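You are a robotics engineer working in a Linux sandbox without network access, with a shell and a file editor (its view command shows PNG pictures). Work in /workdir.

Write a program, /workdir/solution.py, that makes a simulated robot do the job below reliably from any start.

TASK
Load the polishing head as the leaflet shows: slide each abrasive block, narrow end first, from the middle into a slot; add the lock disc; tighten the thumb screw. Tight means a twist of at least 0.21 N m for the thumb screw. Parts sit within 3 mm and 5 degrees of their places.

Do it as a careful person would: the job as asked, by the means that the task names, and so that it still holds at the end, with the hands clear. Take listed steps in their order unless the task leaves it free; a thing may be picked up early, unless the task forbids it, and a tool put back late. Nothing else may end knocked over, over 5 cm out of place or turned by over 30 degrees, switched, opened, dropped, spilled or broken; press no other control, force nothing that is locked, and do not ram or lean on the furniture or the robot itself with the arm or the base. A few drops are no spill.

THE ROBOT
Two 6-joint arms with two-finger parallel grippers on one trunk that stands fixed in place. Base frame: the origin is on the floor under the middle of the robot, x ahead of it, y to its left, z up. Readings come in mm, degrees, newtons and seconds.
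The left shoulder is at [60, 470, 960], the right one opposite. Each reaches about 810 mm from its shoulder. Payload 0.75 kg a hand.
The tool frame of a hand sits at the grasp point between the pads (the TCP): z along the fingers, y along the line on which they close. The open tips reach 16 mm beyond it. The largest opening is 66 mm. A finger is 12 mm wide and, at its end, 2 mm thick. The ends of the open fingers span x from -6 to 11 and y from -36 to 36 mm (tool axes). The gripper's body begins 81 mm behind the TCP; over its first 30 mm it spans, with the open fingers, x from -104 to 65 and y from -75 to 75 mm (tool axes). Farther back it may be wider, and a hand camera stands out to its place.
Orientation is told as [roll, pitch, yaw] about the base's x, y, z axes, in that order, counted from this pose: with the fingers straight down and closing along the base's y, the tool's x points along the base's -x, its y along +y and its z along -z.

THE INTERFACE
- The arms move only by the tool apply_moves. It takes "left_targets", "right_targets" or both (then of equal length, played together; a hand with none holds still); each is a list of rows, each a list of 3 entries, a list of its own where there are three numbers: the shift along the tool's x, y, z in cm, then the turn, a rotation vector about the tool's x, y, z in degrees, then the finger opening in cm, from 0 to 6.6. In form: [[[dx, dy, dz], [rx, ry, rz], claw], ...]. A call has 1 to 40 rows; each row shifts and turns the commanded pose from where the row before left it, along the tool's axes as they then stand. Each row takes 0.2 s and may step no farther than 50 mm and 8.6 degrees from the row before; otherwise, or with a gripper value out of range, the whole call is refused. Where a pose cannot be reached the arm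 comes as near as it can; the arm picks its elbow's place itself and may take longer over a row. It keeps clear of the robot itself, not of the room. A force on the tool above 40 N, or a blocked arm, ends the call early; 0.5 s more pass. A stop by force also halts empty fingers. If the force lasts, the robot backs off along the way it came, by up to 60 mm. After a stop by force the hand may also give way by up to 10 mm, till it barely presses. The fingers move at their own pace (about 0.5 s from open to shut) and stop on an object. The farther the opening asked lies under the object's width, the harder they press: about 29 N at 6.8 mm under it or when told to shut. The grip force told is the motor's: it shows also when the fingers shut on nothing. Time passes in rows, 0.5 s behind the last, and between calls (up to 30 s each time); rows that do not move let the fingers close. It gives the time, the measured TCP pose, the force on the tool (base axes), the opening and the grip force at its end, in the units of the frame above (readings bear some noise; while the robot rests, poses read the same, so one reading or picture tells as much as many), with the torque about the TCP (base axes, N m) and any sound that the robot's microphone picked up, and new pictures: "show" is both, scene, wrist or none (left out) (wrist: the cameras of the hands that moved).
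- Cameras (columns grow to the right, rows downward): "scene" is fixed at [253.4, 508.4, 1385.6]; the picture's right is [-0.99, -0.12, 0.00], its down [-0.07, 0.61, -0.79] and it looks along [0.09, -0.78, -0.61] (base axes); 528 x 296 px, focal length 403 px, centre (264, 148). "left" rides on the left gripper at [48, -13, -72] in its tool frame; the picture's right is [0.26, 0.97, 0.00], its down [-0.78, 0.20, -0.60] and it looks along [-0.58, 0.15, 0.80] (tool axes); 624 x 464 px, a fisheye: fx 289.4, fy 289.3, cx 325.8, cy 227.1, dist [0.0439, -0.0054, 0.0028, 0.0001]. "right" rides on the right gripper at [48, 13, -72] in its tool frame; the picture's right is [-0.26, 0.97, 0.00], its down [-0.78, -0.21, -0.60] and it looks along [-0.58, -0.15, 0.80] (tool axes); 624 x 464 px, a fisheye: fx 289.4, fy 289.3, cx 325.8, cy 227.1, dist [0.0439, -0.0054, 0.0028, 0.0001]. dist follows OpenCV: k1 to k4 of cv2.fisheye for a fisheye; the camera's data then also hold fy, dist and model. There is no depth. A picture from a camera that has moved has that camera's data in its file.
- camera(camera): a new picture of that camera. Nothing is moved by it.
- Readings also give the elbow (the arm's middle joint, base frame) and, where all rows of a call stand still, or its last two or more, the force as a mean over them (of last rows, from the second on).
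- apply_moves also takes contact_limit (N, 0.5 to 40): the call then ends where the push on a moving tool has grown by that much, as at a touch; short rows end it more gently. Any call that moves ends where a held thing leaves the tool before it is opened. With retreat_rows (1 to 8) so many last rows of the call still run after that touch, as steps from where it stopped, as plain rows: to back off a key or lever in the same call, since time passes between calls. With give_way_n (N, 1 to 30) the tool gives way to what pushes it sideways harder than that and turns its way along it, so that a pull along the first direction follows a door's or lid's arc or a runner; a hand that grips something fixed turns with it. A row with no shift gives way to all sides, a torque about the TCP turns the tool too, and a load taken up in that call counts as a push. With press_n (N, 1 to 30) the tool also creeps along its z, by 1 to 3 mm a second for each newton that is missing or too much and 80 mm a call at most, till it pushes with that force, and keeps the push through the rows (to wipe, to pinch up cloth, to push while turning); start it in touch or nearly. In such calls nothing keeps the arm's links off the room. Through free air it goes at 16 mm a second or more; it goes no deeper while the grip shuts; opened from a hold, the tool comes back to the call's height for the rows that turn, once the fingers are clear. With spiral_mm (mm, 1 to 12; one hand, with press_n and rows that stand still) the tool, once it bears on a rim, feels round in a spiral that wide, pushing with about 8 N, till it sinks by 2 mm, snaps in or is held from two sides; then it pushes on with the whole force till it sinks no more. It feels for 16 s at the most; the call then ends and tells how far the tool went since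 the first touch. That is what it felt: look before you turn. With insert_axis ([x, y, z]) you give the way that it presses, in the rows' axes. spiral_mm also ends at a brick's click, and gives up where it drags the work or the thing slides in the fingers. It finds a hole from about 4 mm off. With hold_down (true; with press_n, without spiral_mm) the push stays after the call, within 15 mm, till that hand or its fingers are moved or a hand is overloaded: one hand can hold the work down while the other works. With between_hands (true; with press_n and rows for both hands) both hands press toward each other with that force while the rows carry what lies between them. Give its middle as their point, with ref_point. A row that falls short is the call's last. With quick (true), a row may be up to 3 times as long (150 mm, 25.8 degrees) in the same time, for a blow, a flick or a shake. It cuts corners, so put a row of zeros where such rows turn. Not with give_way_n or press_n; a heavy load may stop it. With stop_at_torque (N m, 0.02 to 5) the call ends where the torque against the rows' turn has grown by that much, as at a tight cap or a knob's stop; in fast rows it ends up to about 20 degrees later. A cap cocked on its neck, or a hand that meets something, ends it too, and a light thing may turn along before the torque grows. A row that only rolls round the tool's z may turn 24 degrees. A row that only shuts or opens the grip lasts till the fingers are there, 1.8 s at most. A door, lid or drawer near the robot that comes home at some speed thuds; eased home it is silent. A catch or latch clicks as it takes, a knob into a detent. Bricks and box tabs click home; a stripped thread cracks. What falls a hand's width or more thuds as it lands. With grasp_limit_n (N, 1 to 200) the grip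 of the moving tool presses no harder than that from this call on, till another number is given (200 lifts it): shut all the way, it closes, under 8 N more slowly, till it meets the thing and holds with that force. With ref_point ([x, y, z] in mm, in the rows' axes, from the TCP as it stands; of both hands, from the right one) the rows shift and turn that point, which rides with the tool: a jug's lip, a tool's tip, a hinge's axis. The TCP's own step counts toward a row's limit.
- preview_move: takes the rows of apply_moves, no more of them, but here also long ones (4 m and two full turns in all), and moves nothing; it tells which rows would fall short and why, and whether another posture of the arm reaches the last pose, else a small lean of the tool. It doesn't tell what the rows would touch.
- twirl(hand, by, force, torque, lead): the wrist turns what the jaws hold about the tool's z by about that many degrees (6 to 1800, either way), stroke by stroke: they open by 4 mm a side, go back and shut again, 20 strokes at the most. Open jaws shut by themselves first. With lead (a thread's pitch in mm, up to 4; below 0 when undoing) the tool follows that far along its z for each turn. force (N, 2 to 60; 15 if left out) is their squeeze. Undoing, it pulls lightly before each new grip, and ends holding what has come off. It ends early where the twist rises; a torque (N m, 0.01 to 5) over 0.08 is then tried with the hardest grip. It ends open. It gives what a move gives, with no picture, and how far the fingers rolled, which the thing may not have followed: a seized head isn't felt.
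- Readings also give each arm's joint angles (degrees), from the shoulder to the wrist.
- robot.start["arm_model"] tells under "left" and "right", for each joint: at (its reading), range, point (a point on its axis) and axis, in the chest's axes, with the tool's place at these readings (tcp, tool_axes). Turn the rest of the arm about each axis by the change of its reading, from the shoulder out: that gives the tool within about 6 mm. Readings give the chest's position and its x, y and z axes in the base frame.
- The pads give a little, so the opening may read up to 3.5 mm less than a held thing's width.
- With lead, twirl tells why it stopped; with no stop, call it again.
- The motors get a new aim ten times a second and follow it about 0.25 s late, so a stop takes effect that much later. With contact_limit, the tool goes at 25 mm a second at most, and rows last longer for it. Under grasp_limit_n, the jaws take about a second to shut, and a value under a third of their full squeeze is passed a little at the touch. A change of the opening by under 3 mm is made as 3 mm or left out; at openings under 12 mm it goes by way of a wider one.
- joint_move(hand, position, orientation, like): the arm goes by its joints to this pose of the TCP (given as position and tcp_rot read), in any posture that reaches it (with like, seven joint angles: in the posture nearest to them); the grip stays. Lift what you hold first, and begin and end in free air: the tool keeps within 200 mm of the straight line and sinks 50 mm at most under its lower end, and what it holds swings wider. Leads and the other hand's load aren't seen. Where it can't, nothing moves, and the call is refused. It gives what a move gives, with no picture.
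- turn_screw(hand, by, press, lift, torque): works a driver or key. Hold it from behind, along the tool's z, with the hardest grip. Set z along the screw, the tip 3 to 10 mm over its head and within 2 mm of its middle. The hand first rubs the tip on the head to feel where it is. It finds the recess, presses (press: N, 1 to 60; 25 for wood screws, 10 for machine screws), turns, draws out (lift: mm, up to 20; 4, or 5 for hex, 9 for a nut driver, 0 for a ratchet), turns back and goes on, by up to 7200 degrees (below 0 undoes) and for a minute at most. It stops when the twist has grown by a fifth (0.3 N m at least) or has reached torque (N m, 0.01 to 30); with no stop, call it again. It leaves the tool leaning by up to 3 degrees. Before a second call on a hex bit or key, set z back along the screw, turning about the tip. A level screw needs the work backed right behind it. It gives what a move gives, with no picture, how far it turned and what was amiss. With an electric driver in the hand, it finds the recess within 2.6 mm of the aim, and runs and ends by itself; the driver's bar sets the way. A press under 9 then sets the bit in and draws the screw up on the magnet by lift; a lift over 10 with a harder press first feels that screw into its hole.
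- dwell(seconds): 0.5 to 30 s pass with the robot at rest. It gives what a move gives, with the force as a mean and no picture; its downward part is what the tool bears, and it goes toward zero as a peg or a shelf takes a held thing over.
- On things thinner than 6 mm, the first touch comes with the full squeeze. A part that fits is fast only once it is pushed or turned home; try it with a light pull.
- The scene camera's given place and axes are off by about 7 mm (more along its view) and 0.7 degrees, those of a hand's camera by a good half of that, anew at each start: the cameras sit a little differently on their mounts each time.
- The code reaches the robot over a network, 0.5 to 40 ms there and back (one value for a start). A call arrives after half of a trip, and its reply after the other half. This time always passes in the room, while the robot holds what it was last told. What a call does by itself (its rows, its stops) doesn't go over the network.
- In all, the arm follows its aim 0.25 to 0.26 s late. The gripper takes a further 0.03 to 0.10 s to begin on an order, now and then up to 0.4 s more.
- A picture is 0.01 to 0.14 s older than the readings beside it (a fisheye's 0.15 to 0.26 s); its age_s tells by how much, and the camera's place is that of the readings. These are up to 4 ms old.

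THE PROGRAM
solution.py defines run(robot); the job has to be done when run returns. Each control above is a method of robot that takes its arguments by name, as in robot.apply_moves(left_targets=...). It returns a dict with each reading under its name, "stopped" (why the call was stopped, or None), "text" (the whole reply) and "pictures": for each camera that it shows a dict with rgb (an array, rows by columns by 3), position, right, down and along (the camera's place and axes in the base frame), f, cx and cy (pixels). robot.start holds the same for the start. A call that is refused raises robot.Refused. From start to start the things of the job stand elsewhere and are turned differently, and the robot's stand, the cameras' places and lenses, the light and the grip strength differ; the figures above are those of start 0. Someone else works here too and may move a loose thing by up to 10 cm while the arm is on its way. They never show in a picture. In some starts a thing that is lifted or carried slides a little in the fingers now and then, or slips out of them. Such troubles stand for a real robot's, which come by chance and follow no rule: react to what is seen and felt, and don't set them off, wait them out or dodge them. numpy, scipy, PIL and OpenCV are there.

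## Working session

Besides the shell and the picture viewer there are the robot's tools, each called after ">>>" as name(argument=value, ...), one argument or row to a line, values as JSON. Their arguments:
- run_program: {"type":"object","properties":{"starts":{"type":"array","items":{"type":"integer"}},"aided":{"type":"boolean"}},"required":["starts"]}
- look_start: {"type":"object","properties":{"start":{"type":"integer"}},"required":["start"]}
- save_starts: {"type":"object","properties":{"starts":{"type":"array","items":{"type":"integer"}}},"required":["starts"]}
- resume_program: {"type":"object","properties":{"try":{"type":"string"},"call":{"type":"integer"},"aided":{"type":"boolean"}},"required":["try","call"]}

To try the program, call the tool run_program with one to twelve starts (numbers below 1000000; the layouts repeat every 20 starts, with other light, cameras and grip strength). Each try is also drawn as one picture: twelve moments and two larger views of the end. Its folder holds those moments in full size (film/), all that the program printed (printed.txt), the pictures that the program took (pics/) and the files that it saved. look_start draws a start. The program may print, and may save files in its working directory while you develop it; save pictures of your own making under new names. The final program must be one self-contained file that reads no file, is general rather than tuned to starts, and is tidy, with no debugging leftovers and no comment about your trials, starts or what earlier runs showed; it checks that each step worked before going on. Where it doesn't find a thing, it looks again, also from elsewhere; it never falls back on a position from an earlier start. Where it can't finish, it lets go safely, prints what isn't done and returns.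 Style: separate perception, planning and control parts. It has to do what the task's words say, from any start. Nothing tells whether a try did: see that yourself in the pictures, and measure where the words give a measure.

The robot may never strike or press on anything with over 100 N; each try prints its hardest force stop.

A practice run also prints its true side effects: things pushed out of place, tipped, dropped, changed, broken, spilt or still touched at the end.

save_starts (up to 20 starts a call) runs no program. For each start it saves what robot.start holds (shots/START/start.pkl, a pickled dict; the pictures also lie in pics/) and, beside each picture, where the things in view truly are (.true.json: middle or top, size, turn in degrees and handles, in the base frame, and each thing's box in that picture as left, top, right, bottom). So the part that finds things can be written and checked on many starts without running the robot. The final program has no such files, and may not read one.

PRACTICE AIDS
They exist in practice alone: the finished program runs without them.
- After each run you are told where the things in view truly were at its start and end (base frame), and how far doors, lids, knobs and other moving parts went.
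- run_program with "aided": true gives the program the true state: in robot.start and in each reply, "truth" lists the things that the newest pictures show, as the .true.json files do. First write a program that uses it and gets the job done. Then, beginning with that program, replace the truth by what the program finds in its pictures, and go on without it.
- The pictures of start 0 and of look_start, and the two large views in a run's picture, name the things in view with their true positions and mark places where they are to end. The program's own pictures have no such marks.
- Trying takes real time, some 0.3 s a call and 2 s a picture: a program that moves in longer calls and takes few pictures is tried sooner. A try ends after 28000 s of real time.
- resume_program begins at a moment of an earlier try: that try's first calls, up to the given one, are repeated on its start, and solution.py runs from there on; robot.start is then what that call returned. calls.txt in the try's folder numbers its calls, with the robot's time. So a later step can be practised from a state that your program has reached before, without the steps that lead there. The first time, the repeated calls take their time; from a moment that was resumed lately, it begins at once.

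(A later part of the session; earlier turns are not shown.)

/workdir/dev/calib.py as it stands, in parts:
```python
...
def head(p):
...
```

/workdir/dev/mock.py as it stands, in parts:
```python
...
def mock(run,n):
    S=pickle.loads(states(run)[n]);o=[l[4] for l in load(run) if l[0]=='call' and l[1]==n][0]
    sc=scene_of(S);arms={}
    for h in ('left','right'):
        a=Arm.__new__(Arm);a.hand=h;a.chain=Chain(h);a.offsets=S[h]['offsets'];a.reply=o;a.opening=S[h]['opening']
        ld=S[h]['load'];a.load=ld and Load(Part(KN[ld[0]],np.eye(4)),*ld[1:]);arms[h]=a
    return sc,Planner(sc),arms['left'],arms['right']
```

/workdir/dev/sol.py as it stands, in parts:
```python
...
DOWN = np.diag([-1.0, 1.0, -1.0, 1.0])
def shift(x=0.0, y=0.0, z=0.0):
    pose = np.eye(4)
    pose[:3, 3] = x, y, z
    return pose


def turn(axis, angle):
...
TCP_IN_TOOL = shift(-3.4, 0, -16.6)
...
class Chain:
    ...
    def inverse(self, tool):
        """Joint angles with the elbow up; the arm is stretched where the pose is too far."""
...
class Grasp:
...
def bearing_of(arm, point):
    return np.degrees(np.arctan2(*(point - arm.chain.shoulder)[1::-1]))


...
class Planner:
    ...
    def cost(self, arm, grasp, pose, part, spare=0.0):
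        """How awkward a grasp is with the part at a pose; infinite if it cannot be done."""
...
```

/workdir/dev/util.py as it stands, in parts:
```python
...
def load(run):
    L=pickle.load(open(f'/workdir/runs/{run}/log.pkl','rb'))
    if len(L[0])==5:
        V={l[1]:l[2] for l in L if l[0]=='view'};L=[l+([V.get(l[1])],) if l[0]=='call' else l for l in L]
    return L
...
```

```bash
cd /workdir/dev; export OMP_NUM_THREADS=1; cat t38.py; python t38.py 047_start150 560 690 | cut -c1-220
```

```text
from t30 import *
run=sys.argv[1];a,b=map(int,sys.argv[2:4])
ch=Chain('right');ST=states(run)
for l in load(run):
    if l[0]=='call' and a<=l[1]<=b:
        o=l[4];S=pickle.loads(ST[l[1]-1]);off=S['right']['offsets']
        pose=shift(*o['right_position']);pose[:3,:3]=Rotation.from_euler('xyz',o['right_tcp_rot'],degrees=True).as_matrix()
        j=ch.inverse(pose@DOWN@inv(TCP_IN_TOOL));T=ch.forward(j+off)
        cmd=ch.inverse(pickle.loads(ST[l[1]])['right']['command'])
        H=S['head'];y=T[:3,1]
        print(l[1],'pos',T[:3,3]-H[:3,3],'yaw %.1f'%np.degrees(np.arctan2(y[1],y[0])),'ytilt %.1f'%np.degrees(np.arcsin(y[2])),'lean %.1f'%tilt_of(T@DOWN),'lag',(cmd-j).round(1),'F',o['right_force'],'T',o['right_wrist_torque'],'tw %.2f'%(-T[:3,2]@o['right_wrist_torque']),o['right_gripper_width'],o['right_gripper_force'])
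560 pos [-2.99 -1.68 24.28] yaw 104.7 ytilt 0.2 lean 16.2 lag [ 0.3  0.  -1.7 -0.1  0.4  0.4] F [-11.6, -10.9, 0.1] T [0.2, -0.02, 0.16] tw 0.10 31.0 16.5
561 pos [-2.75 -0.79 23.92] yaw 79.7 ytilt 0.5 lean 16.3 lag [ 0.3 -0.1 -1.5  0.1  0.3  0.2] F [-6.6, -7.2, 1.3] T [0.01, 0.05, 0.12] tw 0.11 31.0 16.2
562 pos [-2.47 -0.08 23.85] yaw 68.8 ytilt 0.7 lean 16.1 lag [ 0.3 -0.4 -0.6 -0.2 -0.5  0.6] F [-14.0, -13.1, 0.4] T [0.26, -0.08, 0.17] tw 0.09 31.0 16.4
563 pos [-2.92  0.83 23.95] yaw 68.6 ytilt 0.8 lean 16.1 lag [ 0.2 -0.5 -0.6 -0.2 -0.5  0.3] F [-2.1, -2.7, 1.2] T [-0.16, 0.07, 0.09] tw 0.13 45.7 0.0
564 pos [-1.64 -1.49 25.86] yaw 179.3 ytilt -0.6 lean 16.6 lag [-0.5  0.2 -1.6  0.5  0.1 -0.6] F [-18.9, -12.0, 0.7] T [0.11, 0.01, -0.16] tw -0.16 45.7 0.0
565 pos [-1.54 -1.49 25.86] yaw 179.3 ytilt -0.6 lean 16.6 lag [-0.5  0.1 -1.6  0.5  0.1 -0.6] F [-18.2, -10.6, 0.8] T [0.09, -0.04, -0.16] tw -0.14 45.7 0.0
566 pos [-0.8  -1.55 23.03] yaw 179.3 ytilt -0.7 lean 16.5 lag [-0.2 -0.2 -1.3 -0.1 -0.1  0.3] F [-17.2, -11.4, 0.9] T [0.11, -0.08, 0.03] tw 0.05 45.7 0.0
567 pos [ 1.35 -1.72 28.17] yaw 179.3 ytilt -0.9 lean 16.3 lag [-0.2 -0.7 -0.3  0.2 -0.7  0.2] F [-19.2, -12.0, 0.9] T [0.12, -0.09, 0.08] tw 0.10 45.7 0.0
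568 pos [-1.21 -2.11 24.15] yaw 179.4 ytilt -0.1 lean 16.1 lag [-0.2 -0.4 -0.7  0.3 -0.6  0.2] F [-18.8, -11.9, 2.6] T [0.04, -0.16, 0.0] tw 0.04 45.7 0.1
569 pos [ 0.18 -1.24 24.59] yaw 179.3 ytilt -0.3 lean 16.2 lag [-0.2 -1.  -0.5  0.  -0.6  0.2] F [13.4, 8.5, -0.7] T [-0.08, 0.12, -0.02] tw -0.05 45.7 0.1
570 pos [-0.28 -1.32 22.46] yaw 179.2 ytilt -0.4 lean 16.2 lag [-0.2 -0.8 -1.2  0.   0.1  0.2] F [19.2, 11.9, 0.3] T [-0.2, 0.34, -0.01] tw -0.10 30.2 16.3
571 pos [-1.37 -1.84 21.67] yaw 154.3 ytilt -0.1 lean 16.2 lag [ 0.2 -1.2 -0.4 -0.1 -0.8  0.4] F [13.2, 7.7, 2.3] T [-0.14, 0.47, 0.19] tw 0.08 30.2 15.8
572 pos [-1.94 -1.84 21.45] yaw 129.5 ytilt 0.1 lean 16.1 lag [ 0.2 -1.3 -0.2 -0.1 -0.9  0.6] F [12.1, 7.0, 0.8] T [-0.13, 0.35, 0.09] tw 0.05 30.2 15.8
573 pos [-2.31 -1.75 21.53] yaw 104.5 ytilt 0.4 lean 16.4 lag [ 0.3  0.1 -1.8 -0.1  0.4  0.3] F [-11.7, -10.1, -0.2] T [0.21, -0.05, 0.14] tw 0.08 30.2 16.2
574 pos [-2.29 -1.13 21.41] yaw 79.9 ytilt 0.7 lean 16.2 lag [ 0.2 -0.2 -1.3 -0.1 -0.1  0.6] F [-11.4, -11.8, 0.3] T [-0.06, 0.03, 0.18] tw 0.19 30.2 15.7
575 pos [-2.29 -1.03 21.41] yaw 79.9 ytilt 0.7 lean 16.2 lag [ 0.2 -0.2 -1.3 -0.1 -0.1  0.6] F [-11.8, -10.7, 0.8] T [-0.14, 0.03, 0.05] tw 0.09 30.2 15.6
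576 pos [-2.29 -1.03 21.41] yaw 79.9 ytilt 0.7 lean 16.2 lag [ 0.2 -0.2 -1.3 -0.1 -0.1  0.6] F [-11.9, -10.7, 0.9] T [-0.07, -0.01, 0.13] tw 0.14 30.2 15.3
577 pos [-1.7  -0.53 21.43] yaw 69.0 ytilt 0.8 lean 16.0 lag [ 0.2 -0.5 -0.6 -0.1 -0.5  0.5] F [-3.9, -3.5, 1.0] T [-0.05, 0.14, 0.12] tw 0.14 30.2 16.1
578 pos [-1.67 -0.   21.82] yaw 69.0 ytilt 0.9 lean 16.0 lag [ 0.2 -0.5 -0.5 -0.2 -0.6  0.4] F [-16.3, -14.5, 0.7] T [0.04, -0.14, 0.11] tw 0.08 46.1 0.1
579 pos [ 0.37 -2.64 22.96] yaw 179.8 ytilt -0.5 lean 17.0 lag [-0.5 -0.1 -1.4  0.3 -0.  -0.4] F [-10.8, -5.0, 1.1] T [-0.04, -0.06, -0.09] tw -0.07 46.1 0.1
580 pos [ 0.47 -2.65 22.96] yaw 179.8 ytilt -0.5 lean 17.0 lag [-0.5 -0.1 -1.3  0.3 -0.  -0.4] F [-10.1, -4.6, 1.2] T [-0.07, -0.06, -0.09] tw -0.07 46.1 0.1
581 pos [ 0.33 -1.57 26.86] yaw 179.5 ytilt -0.7 lean 16.3 lag [ 0.1 -0.4 -0.9  0.1 -0.4  0.3] F [-17.1, -10.1, 0.1] T [0.1, -0.09, 0.06] tw 0.08 46.1 0.1
582 pos [ 1.47 -1.62 25.01] yaw 179.0 ytilt -0.8 lean 16.3 lag [-0.2 -0.1 -0.7  0.3 -0.   0.1] F [2.4, 0.3, 2.7] T [-0.06, 0.16, 0.09] tw 0.04 46.1 0.2
583 pos [-0.39 -1.64 21.95] yaw 179.4 ytilt -0.3 lean 16.3 lag [-0.2 -0.6 -0.8  0.2  0.1 -0.1] F [10.9, 8.1, 0.3] T [-0.12, 0.13, -0.09] tw -0.12 46.1 0.0
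584 pos [-0.42 -2.32 26.04] yaw 179.4 ytilt -0.3 lean 16.1 lag [-0.2 -0.2 -1.2  0.2 -0.2  0.3] F [-14.7, -9.8, 1.0] T [-0.02, -0.16, 0.08] tw 0.12 46.1 0.0
585 pos [ 0.01 -1.45 22.21] yaw 179.5 ytilt -0.0 lean 16.1 lag [-0.2 -0.9  0.4  0.3 -1.  -0. ] F [1.3, 1.2, 2.9] T [-0.18, 0.12, -0.03] tw -0.06 46.1 0.1
586 pos [-0.58 -2.75 24.02] yaw 179.2 ytilt 0.2 lean 15.8 lag [-0.2 -0.3 -1.2  0.2 -0.1  0. ] F [-17.3, -10.9, 1.2] T [0.09, -0.09, 0.1] tw 0.12 46.1 0.0
587 pos [-1.17 -2.28 19.94] yaw 179.3 ytilt 0.2 lean 15.9 lag [-0.2 -0.6 -1.1  0.4  0.1 -0.2] F [-2.4, -0.9, -0.5] T [-0.04, -0.08, -0.1] tw -0.07 46.1 0.1
588 pos [-1.6  -2.46 20.07] yaw 179.4 ytilt 0.3 lean 15.9 lag [-0.2 -1.1 -0.8  0.2 -0.3  0. ] F [-9.5, -6.1, -1.8] T [0.04, -0.13, 0.0] tw 0.04 46.1 0.0
589 pos [-0.01 -3.34 21.44] yaw 179.4 ytilt 0.2 lean 15.8 lag [-0.1 -1.3 -0.1  0.4 -0.8 -0. ] F [-0.7, -0.7, 0.5] T [0.11, -0.17, -0.02] tw 0.03 30.2 15.7
590 pos [-2.   -3.84 20.87] yaw 154.7 ytilt 0.6 lean 15.3 lag [ 0.2 -1.1  0.2 -0.1 -1.5  0.5] F [10.9, 5.1, 4.5] T [-0.01, 0.36, 0.17] tw 0.08 30.2 16.5
591 pos [-3.44 -3.25 20.71] yaw 129.6 ytilt 0.5 lean 14.6 lag [ 0.2 -1.1  0.1 -0.1 -1.3  0.1] F [11.4, 7.6, 2.8] T [-0.04, 0.34, 0.11] tw 0.06 30.2 16.6
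592 pos [-4.31 -2.33 20.74] yaw 104.6 ytilt 0.2 lean 14.5 lag [ 0.2 -0.1 -1.2 -0.3 -0.1  0.4] F [-13.2, -11.3, -0.5] T [0.36, -0.11, 0.15] tw 0.07 30.2 16.1
593 pos [-3.85 -0.67 20.56] yaw 79.7 ytilt -0.1 lean 14.5 lag [ 0.2 -0.2 -1.1 -0.1  0.2  0.3] F [-4.4, -5.3, 1.1] T [0.3, -0.08, 0.18] tw 0.10 30.2 15.8
594 pos [-3.61  0.22 20.67] yaw 69.0 ytilt -0.0 lean 14.4 lag [ 0.2 -0.1 -1.3 -0.2  0.1  0.6] F [-15.2, -14.6, -0.8] T [0.35, -0.25, 0.18] tw 0.07 30.2 16.3
595 pos [-4.3   1.11 19.27] yaw 68.8 ytilt -0.1 lean 14.6 lag [ 0.  -0.2 -1.3  0.1  0.2  0.2] F [8.6, 6.7, 1.3] T [-0.06, 0.16, 0.07] tw 0.10 46.4 0.0
596 pos [-3.02 -2.14 20.55] yaw 179.9 ytilt 1.5 lean 16.6 lag [-0.4 -0.1 -1.2  0.1 -0.3 -0.1] F [-19.4, -11.1, 2.0] T [-0.01, -0.11, -0.15] tw -0.11 46.4 0.1
597 pos [-2.92 -2.15 20.55] yaw 179.9 ytilt 1.5 lean 16.6 lag [-0.4 -0.2 -1.2  0.1 -0.3 -0.1] F [-18.8, -10.4, 1.4] T [0.0, -0.08, -0.15] tw -0.12 46.4 0.2
598 pos [-0.92 -0.98 18.25] yaw 179.6 ytilt 0.3 lean 15.8 lag [ 0.1 -1.2 -1.   0.   0.1  0.5] F [15.0, 8.5, -1.3] T [0.0, 0.14, 0.06] tw 0.02 46.4 0.0
599 pos [-1.1  -2.77 18.13] yaw 179.2 ytilt 0.3 lean 15.2 lag [-0.2 -1.4 -1.   0.1  0.   0.2] F [12.3, 7.1, -3.1] T [0.11, -0.05, 0.0] tw 0.01 46.4 0.0
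600 pos [-0.55 -1.73 23.41] yaw 179.4 ytilt 0.2 lean 15.4 lag [-0.2 -1.4 -0.3  0.3 -0.8 -0.2] F [-11.6, -7.3, -1.3] T [0.01, -0.14, 0.0] tw 0.04 46.4 0.1
601 pos [ 0.03 -1.41 23.07] yaw 179.4 ytilt 0.1 lean 15.5 lag [-0.2 -1.4 -0.5  0.2 -0.4 -0.2] F [19.5, 11.0, 0.6] T [-0.2, 0.39, 0.09] tw -0.02 31.0 15.8
602 pos [-1.13 -1.84 22.7 ] yaw 154.2 ytilt 0.1 lean 15.1 lag [ 0.1 -1.4  0.2  0.3 -1.2 -0.1] F [14.7, 8.8, 1.7] T [-0.01, 0.41, 0.18] tw 0.08 31.0 16.3
603 pos [-1.69 -2.1  22.48] yaw 128.9 ytilt -0.3 lean 15.0 lag [ 0.2 -1.1 -0.4  0.  -0.5  0.1] F [12.4, 6.0, 0.0] T [0.06, 0.34, 0.07] tw 0.00 31.0 16.4
604 pos [-2.34 -2.17 22.16] yaw 103.6 ytilt -0.5 lean 15.3 lag [ 0.2 -0.3 -1.3 -0.   0.   0.1] F [-13.0, -11.9, 0.2] T [0.4, -0.08, 0.13] tw 0.03 31.0 16.6
605 pos [-2.39 -1.62 22.34] yaw 78.7 ytilt -0.3 lean 15.5 lag [ 0.3 -0.1 -1.7 -0.3  0.4  0.5] F [-13.0, -13.7, 1.7] T [0.12, -0.09, 0.18] tw 0.14 31.0 16.4
606 pos [-1.59 -1.22 22.55] yaw 67.8 ytilt -0.2 lean 15.5 lag [ 0.3 -0.5 -0.8 -0.2 -0.1  0.6] F [-15.5, -15.8, 0.2] T [0.25, -0.25, 0.2] tw 0.11 31.0 16.1
607 pos [-3.24  2.03 22.26] yaw 67.8 ytilt -0.3 lean 15.6 lag [-0.1 -1.   0.  -0.  -0.6  0.3] F [9.6, 9.0, -0.3] T [-0.18, 0.05, 0.07] tw 0.12 45.7 0.0
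608 pos [-2.74  0.53 24.97] yaw 178.7 ytilt 0.3 lean 15.8 lag [-0.7  0.1 -1.7  0.5  0.2 -0.4] F [-19.0, -11.3, 1.8] T [0.01, -0.09, -0.15] tw -0.12 45.7 0.1
609 pos [-2.54  0.52 25.07] yaw 178.7 ytilt 0.3 lean 15.8 lag [-0.7  0.  -1.5  0.5  0.1 -0.5] F [-19.2, -11.1, 1.5] T [0.0, -0.03, -0.14] tw -0.13 45.7 0.1
610 pos [ 0.19 -2.18 24.66] yaw 178.8 ytilt -0.0 lean 15.8 lag [-0.7 -0.4 -0.8  0.4 -0.2 -0.9] F [-8.0, -4.8, 1.0] T [0.08, -0.04, -0.13] tw -0.11 45.7 0.1
611 pos [-0.19 -2.24 24.55] yaw 179.4 ytilt 0.2 lean 15.9 lag [-0.6 -0.7 -0.3  0.2 -0.8 -0.3] F [5.2, 2.7, 3.0] T [-0.16, -0.09, -0.06] tw -0.03 30.6 16.7
612 pos [-2.02 -2.87 23.84] yaw 154.8 ytilt 0.5 lean 15.6 lag [ 0.1 -0.8 -0.6 -0.1 -0.8  0.5] F [3.5, 0.2, 3.8] T [-0.01, 0.22, 0.16] tw 0.10 30.6 16.9
613 pos [-2.31 -2.51 23.71] yaw 130.2 ytilt 0.6 lean 14.9 lag [ 0.2 -1.1  0.3 -0.3 -1.4  0.6] F [9.3, 6.0, 5.1] T [-0.28, 0.28, 0.11] tw 0.11 30.2 16.4
614 pos [-3.19 -2.03 23.61] yaw 105.2 ytilt 0.3 lean 14.7 lag [ 0.   0.1 -1.5 -0.1 -0.   0.1] F [-14.9, -12.7, 2.7] T [0.21, -0.02, 0.12] tw 0.07 30.2 16.4
615 pos [-2.83 -1.17 23.57] yaw 80.1 ytilt -0.2 lean 14.5 lag [ 0.  -0.2 -0.8  0.1 -0.4  0. ] F [-15.0, -14.6, 3.0] T [0.34, -0.05, 0.16] tw 0.07 30.2 15.6
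616 pos [-2.5  -0.57 23.64] yaw 69.3 ytilt -0.2 lean 14.7 lag [-0.   0.4 -2.   0.1  0.6  0. ] F [-15.2, -14.9, 0.6] T [0.24, -0.18, 0.17] tw 0.09 30.2 16.0
617 pos [-3.34 -1.41 21.96] yaw 69.2 ytilt -0.8 lean 14.4 lag [-0.  -0.3 -0.9  0.1 -0.5  0.1] F [-7.2, -6.5, 2.1] T [-0.09, 0.11, 0.04] tw 0.07 46.4 0.1
618 pos [-1.72 -4.68 21.52] yaw -180.0 ytilt 1.8 lean 16.1 lag [-0.6  0.3 -2.1  0.3  0.5 -0.5] F [-17.6, -10.2, 1.0] T [-0.02, -0.08, -0.13] tw -0.10 46.4 0.2
619 pos [-1.62 -4.68 21.52] yaw -180.0 ytilt 1.8 lean 16.1 lag [-0.6  0.2 -2.   0.3  0.5 -0.5] F [-17.7, -9.9, 0.7] T [-0.03, -0.16, -0.14] tw -0.09 46.4 0.1
620 pos [ 2.41 -0.7  26.83] yaw 179.9 ytilt 0.1 lean 15.9 lag [ 0.1 -0.6 -0.4  0.2 -0.2  0.3] F [2.2, 0.9, 0.7] T [0.02, 0.08, 0.08] tw 0.06 46.4 0.1
621 pos [-0.14 -2.02 23.67] yaw 179.6 ytilt 0.7 lean 15.6 lag [-0.3 -0.2 -1.   0.2 -0.   0.2] F [0.5, 0.4, 1.3] T [-0.08, 0.06, 0.12] tw 0.10 46.4 0.1
622 pos [-0.41 -2.75 23.4 ] yaw 179.3 ytilt 0.9 lean 15.7 lag [-0.2 -0.  -1.4  0.1  0.2 -0. ] F [-10.9, -7.5, 2.1] T [0.0, -0.28, -0.09] tw -0.01 30.2 16.1
623 pos [-2.33 -3.2  22.69] yaw 154.3 ytilt 1.4 lean 14.7 lag [ 0.1 -1.1  0.5 -0.  -1.7  0.1] F [12.2, 6.3, 5.2] T [-0.12, 0.36, 0.15] tw 0.07 30.2 16.6
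624 pos [-3.11 -3.19 22.53] yaw 129.5 ytilt 1.0 lean 13.8 lag [ 0.2 -0.7 -0.3 -0.2 -0.8  0.5] F [12.3, 7.5, 4.2] T [-0.1, 0.37, 0.14] tw 0.09 30.2 16.2
625 pos [-3.81 -2.64 22.47] yaw 104.5 ytilt 0.1 lean 13.3 lag [ 0.1  0.1 -1.1 -0.2 -0.2  0.3] F [-13.2, -11.6, 1.5] T [0.27, -0.16, 0.16] tw 0.11 30.2 16.0
626 pos [-3.44 -1.65 22.13] yaw 79.8 ytilt -0.7 lean 13.2 lag [ 0.3  0.1 -1.1 -0.5  0.1  0.8] F [-15.9, -14.6, 2.1] T [0.34, -0.12, 0.18] tw 0.09 30.2 16.2
627 pos [-1.95 -0.15 22.4 ] yaw 69.1 ytilt -0.9 lean 13.3 lag [ 0.1 -0.4 -0.1 -0.1 -0.3  0.6] F [-6.7, -7.1, 2.0] T [-0.13, 0.16, 0.18] tw 0.22 30.2 15.6
628 pos [-1.8  -0.17 22.27] yaw 69.0 ytilt -0.8 lean 13.4 lag [ 0.1 -0.2 -0.5 -0.   0.   0.4] F [3.1, 0.5, 2.2] T [-0.15, 0.26, 0.16] tw 0.21 30.2 15.6
629 pos [-1.8  -0.17 22.58] yaw 68.9 ytilt -0.8 lean 13.4 lag [ 0.1 -0.2 -0.4 -0.  -0.1  0.3] F [-3.2, -4.4, 2.4] T [-0.06, 0.1, 0.17] tw 0.19 30.2 16.1
630 pos [-1.58 -0.02 22.17] yaw 68.8 ytilt -0.9 lean 13.5 lag [ 0.1 -0.5  0.1  0.1 -0.3  0.3] F [13.9, 11.2, 5.2] T [-0.1, 0.31, 0.12] tw 0.17 30.2 20.8
631 pos [ 0.01  2.22 34.14] yaw 68.5 ytilt -0.3 lean 13.7 lag [ 0.  -0.2  1.8 -0.1 -1.7  0.2] F [-8.4, -7.8, 6.3] T [-0.15, 0.06, -0.07] tw -0.03 46.1 0.0
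632 pos [ 3.41  5.49 55.7 ] yaw 68.9 ytilt 1.1 lean 14.4 lag [-0.3 -0.2 -1.1  0.2  0.1 -0.1] F [-11.4, -9.3, -1.3] T [0.08, -0.06, -0.03] tw -0.05 46.1 0.1
633 pos [ 1.05  3.83 46.23] yaw 68.8 ytilt 0.7 lean 14.1 lag [-0.3  0.3 -4.   0.3  1.8 -0.6] F [19.2, 15.6, -2.2] T [-0.06, 0.15, 0.09] tw 0.11 46.1 0.0
634 pos [ 1.04  3.83 46.33] yaw 68.8 ytilt 0.7 lean 14.1 lag [-0.3  0.3 -3.9  0.3  1.8 -0.6] F [19.0, 16.7, -2.4] T [-0.06, 0.15, 0.1] tw 0.12 46.1 0.0
635 pos [-0.25  2.67 75.43] yaw 68.7 ytilt 1.0 lean 14.3 lag [-0.3  0.4 -1.9  0.3  0.5 -0.4] F [-16.1, -12.5, -0.5] T [0.08, -0.1, -0.05] tw -0.07 46.1 0.0
636 pos [-0.25  2.67 75.53] yaw 68.7 ytilt 1.0 lean 14.3 lag [-0.3  0.4 -1.9  0.3  0.4 -0.4] F [-14.2, -12.4, -0.6] T [0.06, -0.16, -0.1] tw -0.12 46.1 0.0
637 pos [-0.16 -2.87 61.03] yaw 179.2 ytilt 0.4 lean 15.7 lag [-0.6 -1.  -1.   0.4  0.2 -0.6] F [21.8, 14.5, -2.9] T [-0.04, 0.01, -0.09] tw -0.09 46.1 0.1
638 pos [-0.16 -2.97 61.13] yaw 179.1 ytilt 0.4 lean 15.7 lag [-0.6 -1.  -1.1  0.4  0.3 -0.7] F [20.7, 13.5, -2.0] T [-0.08, 0.02, -0.14] tw -0.14 46.1 0.1
639 pos [ 0.39 -3.74 59.58] yaw 174.2 ytilt 0.3 lean 15.4 lag [ 0.1 -1.1 -0.7  0.4  0.1  0.1] F [16.9, 9.2, -2.4] T [0.02, 0.05, 0.13] tw 0.11 46.1 0.1
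640 pos [ 0.56 -2.91 59.77] yaw 169.1 ytilt 0.1 lean 15.3 lag [-0.1 -1.2 -0.4  0.5 -0.  -0.2] F [21.4, 12.7, -2.4] T [-0.03, 0.15, 0.12] tw 0.08 46.1 0.1
641 pos [ 0.86 -3.21 60.7 ] yaw 164.1 ytilt -0.1 lean 15.1 lag [-0.  -1.1 -0.2  0.6 -0.2 -0.2] F [15.6, 7.9, -2.8] T [0.04, -0.03, 0.08] tw 0.08 46.1 0.1
642 pos [ 0.89 -4.26 61.4 ] yaw 159.2 ytilt -0.1 lean 15.3 lag [ 0.2 -0.9 -0.7  0.2  0.   0.3] F [17.5, 10.6, -2.7] T [-0.03, 0.1, 0.09] tw 0.07 46.1 0.1
643 pos [ 0.05 -4.42 60.53] yaw 154.3 ytilt -0.3 lean 15.2 lag [-0.  -0.8 -1.3  0.5  0.4 -0. ] F [13.1, 7.9, -3.3] T [0.08, -0.05, 0.09] tw 0.09 46.1 0.0
644 pos [ 0.19 -4.29 60.1 ] yaw 149.2 ytilt -0.3 lean 15.5 lag [ 0.1 -0.8 -1.2  0.2  0.5  0. ] F [19.1, 10.6, -2.1] T [-0.01, 0.09, 0.1] tw 0.08 46.1 0.0
645 pos [-0.55 -4.76 59.57] yaw 144.2 ytilt -0.6 lean 15.5 lag [ 0.  -0.6 -1.6  0.6  0.5 -0.2] F [6.4, 3.8, -3.3] T [0.09, -0.09, 0.07] tw 0.07 46.1 0.0
646 pos [-0.02 -4.03 59.65] yaw 138.9 ytilt -0.3 lean 15.4 lag [ 0.1 -1.2 -0.4  0.2 -0.2 -0.3] F [19.5, 12.3, -2.8] T [-0.06, 0.16, 0.1] tw 0.08 46.1 0.1
647 pos [ 1.47 -3.72 67.83] yaw 178.8 ytilt -0.3 lean 15.9 lag [-0.6  0.7 -1.6  0.3  0.5 -0.5] F [-19.5, -11.8, -0.1] T [0.01, -0.11, -0.12] tw -0.09 46.1 0.1
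648 pos [ 1.57 -3.73 67.83] yaw 178.8 ytilt -0.3 lean 15.9 lag [-0.6  0.7 -1.6  0.3  0.4 -0.5] F [-19.2, -11.1, 0.1] T [0.04, -0.12, -0.11] tw -0.07 46.1 0.1
649 pos [ 1.29 -3.61 76.63] yaw 179.1 ytilt -0.4 lean 16.0 lag [-0.2  0.  -1.5  0.1  0.3  0.4] F [-13.9, -9.0, -1.2] T [0.03, -0.14, 0.1] tw 0.13 46.1 0.0
650 pos [-1.23 -3.52 73.2 ] yaw 179.3 ytilt 0.2 lean 15.8 lag [ 0.1  1.  -2.3  0.4  0.7 -0.2] F [-17.5, -10.2, -0.7] T [0.0, -0.07, -0.12] tw -0.10 46.1 0.1
651 pos [ 2.68 -0.68 27.65] yaw 179.2 ytilt -0.7 lean 16.4 lag [ 0.1  0.9 -1.   0.3  0.8 -0.3] F [3.4, 1.3, 3.9] T [-0.14, 0.12, -0.03] tw -0.06 46.1 0.1
652 pos [ 2.58 -0.68 27.35] yaw 179.2 ytilt -0.7 lean 16.4 lag [ 0.1  1.  -1.1  0.3  0.8 -0.3] F [3.0, 2.1, 3.5] T [-0.1, 0.09, -0.09] tw -0.11 46.1 0.1
653 pos [-0.16 -2.06 18.56] yaw 179.3 ytilt 0.2 lean 15.8 lag [-0.2 -0.1 -0.8  0.4  0.2 -0.5] F [12.9, 8.5, -0.6] T [-0.04, 0.14, -0.07] tw -0.11 46.1 0.0
654 pos [-1.48 -2.7  21.23] yaw 179.5 ytilt 0.4 lean 15.6 lag [-0.2 -0.3 -1.3  0.4 -0.1 -0.1] F [-10.4, -6.8, -1.8] T [0.03, -0.1, 0.08] tw 0.10 46.1 0.1
655 pos [-1.51 -2.66 22.45] yaw 179.3 ytilt 0.5 lean 15.7 lag [-0.2  0.2 -1.8  0.3  0.   0.1] F [-12.5, -7.0, -1.1] T [0.08, -0.07, 0.07] tw 0.09 46.1 0.0
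656 pos [-0.37 -1.87 24.77] yaw 179.6 ytilt 0.2 lean 15.8 lag [-0.2  0.2 -1.1  0.4 -0.4 -0.4] F [-16.0, -10.5, 0.3] T [-0.01, -0.1, -0.05] tw -0.02 46.1 0.1
657 pos [-0.13 -2.86 25.37] yaw 179.3 ytilt 0.3 lean 15.6 lag [-0.2  0.2 -0.6  0.5 -0.8 -0.1] F [-17.5, -10.3, 0.9] T [0.11, -0.1, 0.1] tw 0.12 46.1 0.1
658 pos [-0.27 -2.25 17.56] yaw 179.3 ytilt 0.2 lean 15.8 lag [-0.2 -0.2 -1.5  0.5  0.4 -0.4] F [16.4, 10.9, -1.0] T [-0.11, 0.07, -0.04] tw -0.06 46.1 0.1
659 pos [-0.49 -1.81 19.99] yaw 179.4 ytilt 0.3 lean 15.9 lag [-0.2 -0.8 -1.   0.3 -0.1 -0.1] F [22.0, 13.1, -3.4] T [0.0, 0.16, -0.01] tw -0.05 46.1 0.0
660 pos [-1.04 -2.33 21.02] yaw 179.4 ytilt 0.4 lean 15.8 lag [-0.2 -0.6 -1.4  0.3 -0.1  0.1] F [7.7, 5.8, -4.2] T [0.12, -0.09, -0.04] tw -0.01 46.1 0.1
661 pos [-0.62 -2.88 21.08] yaw 179.2 ytilt 0.3 lean 15.7 lag [-0.2 -0.5 -1.6  0.4  0.1 -0.1] F [10.8, 6.1, 0.2] T [-0.15, -0.02, -0.04] tw -0.03 31.0 16.6
662 pos [-1.33 -1.54 21.09] yaw 154.5 ytilt -0.1 lean 15.6 lag [ 0.  -0.6 -0.9  0.4 -0.2  0.2] F [17.3, 10.7, -0.5] T [-0.04, 0.31, 0.28] tw 0.20 30.2 15.1
663 pos [-1.32 -1.55 21.08] yaw 154.4 ytilt -0.1 lean 15.6 lag [-0.  -0.5 -1.   0.4 -0.2  0.1] F [15.9, 10.5, 0.5] T [-0.07, 0.26, 0.21] tw 0.15 30.2 15.0
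664 pos [-1.42 -1.55 21.08] yaw 154.4 ytilt -0.1 lean 15.6 lag [-0.  -0.5 -1.   0.4 -0.1  0.1] F [16.1, 8.6, 1.0] T [-0.09, 0.24, 0.19] tw 0.14 30.2 15.2
665 pos [ 0.44 -0.18 21.08] yaw 129.7 ytilt -0.4 lean 16.0 lag [ 0.2 -0.9 -0.3  0.3 -0.3  0.4] F [16.7, 11.3, 0.6] T [-0.11, 0.19, 0.18] tw 0.16 31.0 16.1
666 pos [ 0.78 -1.21 21.65] yaw 105.3 ytilt -0.7 lean 16.1 lag [ 0.3  0.3 -1.5  0.3 -0.3  0.9] F [-15.6, -13.9, -0.6] T [0.09, -0.06, 0.42] tw 0.38 31.0 16.2
667 pos [ 0.87 -1.08 21.65] yaw 105.2 ytilt -0.6 lean 16.1 lag [ 0.3  0.3 -1.4  0.2 -0.3  0.9] F [-15.4, -14.0, 0.7] T [0.2, -0.07, 0.38] tw 0.32 31.0 16.6
668 pos [ 0.87 -1.09 21.65] yaw 105.1 ytilt -0.6 lean 16.1 lag [ 0.3  0.3 -1.4  0.3 -0.3  0.8] F [-14.6, -13.6, 0.0] T [0.23, -0.08, 0.36] tw 0.29 31.0 16.4
669 pos [ 0.97 -1.08 21.65] yaw 104.8 ytilt -0.5 lean 16.1 lag [ 0.3  0.3 -1.3  0.3 -0.3  0.4] F [-12.1, -11.7, 0.3] T [0.04, -0.14, 0.33] tw 0.32 30.6 20.8
670 pos [ 0.35 -1.46 21.68] yaw 102.0 ytilt -0.5 lean 16.0 lag [ 0.2  0.5 -1.8  0.  -0.   1. ] F [-13.3, -12.6, -0.2] T [0.06, -0.14, 0.41] tw 0.38 30.6 21.0
671 pos [ 0.35 -1.47 21.69] yaw 101.9 ytilt -0.5 lean 16.0 lag [ 0.2  0.4 -1.8  0.1 -0.   0.9] F [-12.5, -12.0, 0.6] T [0.09, -0.14, 0.33] tw 0.30 30.6 20.8
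672 pos [ 0.36 -1.38 21.69] yaw 101.8 ytilt -0.5 lean 16.0 lag [ 0.2  0.4 -1.7  0.1 -0.1  0.7] F [-12.5, -11.6, 0.5] T [0.07, -0.14, 0.28] tw 0.26 30.6 21.0
673 pos [-0.05 -1.59 21.57] yaw 98.4 ytilt -0.7 lean 15.7 lag [ 0.2  0.1 -1.1  0.1 -0.5  0.9] F [-15.0, -14.1, 0.0] T [0.03, -0.07, 0.41] tw 0.39 30.6 20.8
674 pos [-0.05 -1.55 21.57] yaw 98.4 ytilt -0.6 lean 15.7 lag [ 0.2  0.2 -1.2 -0.1 -0.4  1. ] F [-13.0, -12.9, 0.2] T [0.07, -0.1, 0.33] tw 0.30 30.6 20.9
675 pos [-0.05 -1.56 21.57] yaw 98.3 ytilt -0.6 lean 15.7 lag [ 0.2  0.2 -1.2 -0.  -0.5  0.9] F [-13.0, -13.8, 0.7] T [0.07, -0.11, 0.29] tw 0.26 30.6 20.2
676 pos [-0.67 -1.74 21.62] yaw 94.2 ytilt -0.8 lean 15.3 lag [ 0.2 -0.  -0.8 -0.1 -0.9  0.8] F [-16.1, -15.2, -1.1] T [0.21, -0.04, 0.35] tw 0.28 30.6 19.8
677 pos [-0.67 -1.71 21.61] yaw 94.1 ytilt -0.7 lean 15.3 lag [ 0.2  0.  -0.9 -0.1 -0.8  0.8] F [-14.7, -15.4, 0.3] T [0.26, -0.03, 0.31] tw 0.23 30.6 20.2
678 pos [-0.67 -1.71 21.61] yaw 94.1 ytilt -0.7 lean 15.3 lag [ 0.2  0.  -0.9 -0.1 -0.8  0.8] F [-15.2, -14.5, 0.3] T [0.25, -0.03, 0.27] tw 0.19 30.6 20.1
679 pos [-1.76 -1.86 21.83] yaw 89.5 ytilt -0.8 lean 15.1 lag [ 0.2  0.5 -1.9  0.1 -0.   0.5] F [-15.7, -15.1, -0.2] T [0.28, 0.04, 0.33] tw 0.25 30.2 19.9
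680 pos [-1.76 -1.87 21.83] yaw 89.4 ytilt -0.8 lean 15.1 lag [ 0.1  0.5 -1.9  0.1 -0.1  0.4] F [-15.4, -14.4, -0.4] T [0.24, 0.02, 0.23] tw 0.16 30.2 19.9
681 pos [-1.76 -1.87 21.83] yaw 89.4 ytilt -0.8 lean 15.1 lag [ 0.1  0.5 -1.9  0.1 -0.1  0.4] F [-15.3, -13.9, 0.0] T [0.36, 0.01, 0.22] tw 0.12 30.2 19.2
682 pos [-1.76 -1.88 21.83] yaw 89.3 ytilt -0.8 lean 15.1 lag [ 0.1  0.5 -1.8  0.1 -0.1  0.3] F [-13.6, -12.7, 0.0] T [0.36, 0.02, 0.22] tw 0.12 30.2 19.3
683 pos [-3.07 -0.86 22.36] yaw 71.2 ytilt -1.2 lean 15.3 lag [ 0.1  0.5 -1.8  0.1 -0.1  1. ] F [-17.6, -16.3, 0.3] T [0.06, 0.02, 0.45] tw 0.42 31.0 21.5
684 pos [-2.96 -0.84 22.35] yaw 71.1 ytilt -1.1 lean 15.3 lag [ 0.1  0.6 -2.   0.1  0.   0.9] F [-16.7, -15.7, 0.6] T [0.02, 0.02, 0.39] tw 0.37 31.0 20.7
685 pos [-2.96 -0.85 22.35] yaw 71.0 ytilt -1.1 lean 15.3 lag [ 0.1  0.5 -1.9  0.1 -0.   0.8] F [-15.3, -15.8, -0.5] T [0.02, 0.01, 0.32] tw 0.30 30.6 20.7
686 pos [-2.96 -0.85 22.35] yaw 71.0 ytilt -1.1 lean 15.3 lag [ 0.1  0.5 -1.9  0.1 -0.   0.8] F [-15.2, -14.8, 0.3] T [0.0, 0.0, 0.31] tw 0.30 30.6 20.8
687 pos [-1.1   0.3  26.36] yaw 70.4 ytilt -0.8 lean 15.6 lag [ 0.   0.4 -0.8  0.2 -0.6  0.3] F [-16.5, -14.8, 2.2] T [0.07, 0.01, 0.09] tw 0.07 45.7 0.0
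688 pos [-1.06  0.48 71.53] yaw 70.6 ytilt -0.7 lean 15.5 lag [-0.2 -0.5 -1.6  0.4  0.1 -0.4] F [6.0, 5.0, -2.2] T [-0.03, 0.02, -0.11] tw -0.10 45.7 0.1
689 pos [-1.04  0.51 71.72] yaw 70.6 ytilt -0.6 lean 15.5 lag [-0.2 -0.3 -1.9  0.3  0.3 -0.4] F [6.1, 6.3, -2.3] T [-0.06, 0.0, -0.08] tw -0.06 45.7 0.1
690 pos [-289.9  -277.35  230.  ] yaw 89.9 ytilt 0.5 lean 1.7 lag [-0.6  0.5  0.2  0.2 -0.3 -0.6] F [6.7, 3.4, 2.3] T [0.03, -0.14, -0.1] tw -0.10 45.7 0.0
```

```bash
cd /workdir/dev; export OMP_NUM_THREADS=1; cat mock.py; cat t30.py | head -40; cat > t48.py <<'E'
from mock import *
import glob,os
seen=set()
for d in sorted(glob.glob('../runs/04[2347]_start*')):
    run=os.path.basename(d); s=int(run.split('start')[1])
    if s%20 in seen: continue
    seen.add(s%20)
    L=load(run)
    n=[l for l in L if l[0]=='note' and 'friction' in str(l[2:])]
    n=n[0][1]
    scene,planner,left,right=mock(run,n)
    x,y,z=scene.head[:3,3]
    knob=shift(x,y,z+22)@turn('z',bearing_of(right,scene.head[:3,3]))
    out=[]
    for lean,half in ((0,150),(8,55),(16,55),(24,55),(32,45),(40,35)):
        g=Grasp(shift(z=9)@turn('y',-lean)@DOWN@shift(-TCP_IN_TOOL[0,3],0,5),30,0)
        c=[planner.cost(right,g,knob@turn('z',yaw),None,2) for yaw in np.linspace(-half,half,7)]
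        j=[right.chain.inverse(knob@turn('z',yaw)@g.pose)[2]-right.offsets[2] for yaw in np.linspace(-half,half,7)]
        out.append('%2d: c%5.0f J3 %3.0f-%3.0f'%(lean,max(c),min(j),max(j)))
    print('%2d'%(s%20),'%4.0f %4.0f'%(x,y),' | '.join(out))
E
python t48.py
```

```text
from t30 import *
def mock(run,n):
    S=pickle.loads(states(run)[n]);o=[l[4] for l in load(run) if l[0]=='call' and l[1]==n][0]
    sc=scene_of(S);arms={}
    for h in ('left','right'):
        a=Arm.__new__(Arm);a.hand=h;a.chain=Chain(h);a.offsets=S[h]['offsets'];a.reply=o;a.opening=S[h]['opening']
        ld=S[h]['load'];a.load=ld and Load(Part(KN[ld[0]],np.eye(4)),*ld[1:]);arms[h]=a
    return sc,Planner(sc),arms['left'],arms['right']
from util import *
import sys
KN={k.name:k for k in KINDS}
def scene_of(S):
    sc=Scene(S['head']);sc.table=S['table'];sc.filled=tuple(S['filled']);sc.mounted={KN[a]:b for a,b in S['mounted']};sc.parts=[Part(KN[a],b,lead=c) for a,b,c in S['parts']];sc.places=S['places'];return sc
if __name__=='__main__':
  for run in sys.argv[1:]:
    L=load(run);ST=states(run);out={'hole+':[],'hole-':[],'holder+':[],'holder-':[]}
    for l in L:
        if l[0]!='view' or ST.get(l[1]) is None: continue
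        S=pickle.loads(ST[l[1]])
        if len(S['filled'])<6: continue
        p,v,S,hand=getview(run,l[1]);sc=scene_of(S)
        ld=S[hand]['load'];held=[(KN[ld[0]].shape,v.tool@ld[1])] if ld else []
        spread=(8,8,1.5,.4,.4,.01)
        if DISCS in sc.mounted and not ld:
            there=SCREWS in sc.mounted or any(sc.is_on_plate(q) for q in sc.of_kind(SCREWS))
            g=sc.head@sc.mounted.get(SCREWS,shift(z=SHANK_LENGTH))
            f=v.fit(SCREW,g,spread,sc.on_head(SCREWS),(8,6,4,3,2))
            if f.count>=70: out['hole+' if there else 'hole-'].append(round(f.score,2))
        for h in sc.of_kind(HOLDERS):
            there=any(apart(q.pose,h.pose)<10 for q in sc.of_kind(SCREWS))
            f=v.fit(SCREW,h.pose@shift(z=HOLDER_HEIGHT),spread,[(HOLDER,h.pose)]+sc.on_head()+held,(8,6,4,3,2))
            if f.count>=70: out['holder+' if there else 'holder-'].append(round(f.score,2))
    print(run,{k:(len(x),min(x),float(np.median(x)),max(x)) for k,x in out.items() if x})Traceback (most recent call last):
  File "/workdir/dev/t48.py", line 10, in <module>
    n=n[0][1]
      ~^^^
IndexError: list index out of range
```

```bash
cd /workdir/dev; export OMP_NUM_THREADS=1; cat notes.py; cat dbg.py
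```

```text
from util import *
import sys
run=sys.argv[1];a=int(sys.argv[2]) if len(sys.argv)>2 else 0;b=int(sys.argv[3]) if len(sys.argv)>3 else 9999
n=0
for l in load(run):
    if l[0]=='call': n=l[1]
    if not a<=n<=b: continue
    if l[0]=='note': print(n,l[1])
    if l[0]=='call' and l[4].get('stopped'): print(n,'STOP',l[4]['stopped'])

# ---- development only ----
import pickle, time
np.set_printoptions(suppress=True, linewidth=200, precision=2)
VERBOSE = False; LOG = []; JOB = []; STATES = {}; PENDING = [None]
KN = {k.name: k for k in KINDS}
def dump(job):
    if job.scene is None: return None
    S = job.scene
    d = dict(filled=S.filled, working=job.working and job.working.hand, head=S.head, table=S.table, mounted=[(k.name, b) for k, b in S.mounted.items()],
             parts=[(p.kind.name, p.pose, p.lead) for p in S.parts], places=list(S.places), job={k: v for k, v in vars(job).items() if k in ('calibrated', 'tight', 'holder_home')})
    for a in (job.left, job.right):
        d[a.hand] = dict(offsets=a.offsets, mount=a.mount, opening=a.opening, ajar=a.ajar, friction=dict(vars(a.friction)), lens=dict(vars(a.lens)), command=getattr(a, 'before', None) if getattr(a, 'before', None) is not None else a.command,
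                         load=a.load and (a.load.part.kind.name, a.load.pose, a.load.width))
    return pickle.dumps(d)
def restore(robot, blob):
    d = pickle.loads(blob)
    pics = robot.start.setdefault('pictures', {})
    for h in ('left', 'right'):
        if not pics.get(h): pics[h] = dict(f=289.4, fy=289.3, cx=325.8, cy=227.1, dist=[0, 0, 0, 0], rgb=np.ones((464, 624, 3), 'uint8'))
    job = Job(robot); S = job.scene = Scene(d['head']); job.planner = Planner(S); job.calibrated = True; vars(job).update(d.get('job', {}))
    S.table = d['table']; S.places = d['places']
    if 'job' in d:
        S.mounted = {KN[a]: b for a, b in d['mounted']}; S.parts = [Part(KN[a], b, lead=c) for a, b, c in d['parts']]; S.filled = d['filled']
    else:
        S.filled = d.get('filled') or tuple(round(yaw_of(b)) % 360 for a, b in d['mounted'])
        for a, b, c in d['parts']:
            S.parts += [Part(KN[a], b, lead=c)] if a in KN else [Part(HOLDERS, b), Part(SCREWS, b @ shift(z=28))]
    for a in (job.left, job.right):
        e = d[a.hand]; a.offsets, a.mount, a.opening, a.command = e['offsets'], e['mount'], e['opening'], e['command']; a.ajar = e.get('ajar', 60)
        vars(a.friction).update(e['friction']); vars(a.lens).update(e['lens'])
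        a.load = e['load'] and Load(Part(KN[e['load'][0]], np.eye(4)), *e['load'][1:])
        if d['working'] == a.hand: job.working = a
    return job
_init = Job.__init__
def _spy_init(self, robot):
    _init(self, robot); JOB[:] = [self]
Job.__init__ = _spy_init
class Spy:
    def __init__(s, robot):
        s._r = robot; s.n = 0; s.start = robot.start; s.Refused = robot.Refused; s.truth = robot.start.get('truth'); s.last = robot.start
    def __getattr__(s, name):
        f = getattr(s._r, name)
        def call(**kw):
            o = f(**kw); s.n += 1; s.last = o
            if o.get('truth'): s.truth = o['truth']
            if o.get('stopped'): print(f'  #{s.n} STOP', o['stopped'])
            for line in o['text'].splitlines():
                if line.startswith(('sound', 'heard', 'note')) or 'thud' in line or 'click' in line or 'crack' in line or 'short' in line: print(f'  #{s.n} TEXT', line[:200])
            LOG.append(('call', s.n, name, {k: v for k, v in kw.items() if 'targets' not in k}, {k: v for k, v in o.items() if k not in ('pictures', 'truth')}, list(o.get('pictures') or ())))
            if JOB: STATES[s.n - 1] = PENDING[0]
            return o
        def outer(**kw):
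            if JOB: PENDING[0] = dump(JOB[0])
            return call(**kw)
        return outer
_view = Arm.view
def _spy_view(self):
    v = _view(self); v.n = self.robot.n
    LOG.append(('view', self.robot.n, self.hand, v.tool, self.mount, self.width, self.reading, self.robot.truth))
    return v
Arm.view = _spy_view
_follow = Arm.follow
def _spy_follow(self, path, push=None, **kw):
    a = self.tool
    try: return _follow(self, path, push, **kw)
    finally:
        if len(path): LOG.append(('move', self.robot.n, self.hand, a, self.chain.forward(path[-1]), self.tool, push, dict(vars(self.friction))))
Arm.follow = _spy_follow
_see = Scene.see_head
def _spy_see(self, view, held=()):
    a = self.head; r = _see(self, view, held); LOG.append(('head', view.n, a, self.head, [f for f in FITS if f[2] > 20][-1:])); return r
FITS = []
_fit = View.fit
def _spy_fit(self, shape, *a, **k):
    f = _fit(self, shape, *a, **k); FITS[:] = [(round(f.score, 2), f.count, len(shape.solids))]; return f
View.fit = _spy_fit
Scene.see_head = _spy_see
_learn = Friction.learn
def _spy_learn(self, jacobian, trail, directions, travel):
    c = _learn(self, jacobian, trail, directions, travel)
    LOG.append(('learn', JOB[0].right.robot.n, 'right' if self is JOB[0].right.friction else 'left', jacobian, trail, directions, travel, c)); return c
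Friction.learn = _spy_learn
_run = run
def run(robot):
    import traceback
    spy = Spy(robot); t = time.process_time()
    try: globals().get('trial', _run)(spy)
    except Exception: print(traceback.format_exc()[-1200:])
    print('calls', spy.n, 'robot time', spy.last['time_s'], 'cpu', round(time.process_time() - t))
    STATES[spy.n] = dump(JOB[0]); pickle.dump(LOG, open('log.pkl', 'wb')); pickle.dump(STATES, open('states.pkl', 'wb'))
def note(*w):
    if w[0] == '!!' or VERBOSE: print(JOB[0].right.robot.n, ' '.join(str(x) for x in w))
    LOG.append(('note', ' '.join(str(x) for x in w)))
_Setback_init = Setback.__init__
def _sb(self, *a): Exception.__init__(self, *a); note('!!', *a)
Setback.__init__ = _sb

_send = Arm.send
def _spy_send(self, *a, **k):
    self.before = self.command
    try: return _send(self, *a, **k)
    finally: self.before = None
Arm.send = _spy_send

import sys as _sys
_conv = is_convincing
def is_convincing(view, kind, fit, others, expected=False):
    r = _conv(view, kind, fit, others, expected)
    f = _sys._getframe(1); who = f.f_code.co_name
    if who == 'fit_part': who = f.f_back.f_code.co_name
    if who in ('locate', 'take', 'see_mounted'): LOG.append(('check', view.n, who, kind.name, fit.score, fit.count, bool(r)))
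    return r
_find_head = find_head
def find_head(view, *a, **k):
    r = _find_head(view, *a, **k); LOG.append(('check', view.n, 'find_head', 'head', r.score if r else 0, r.count if r else 0, bool(r))); return r
```

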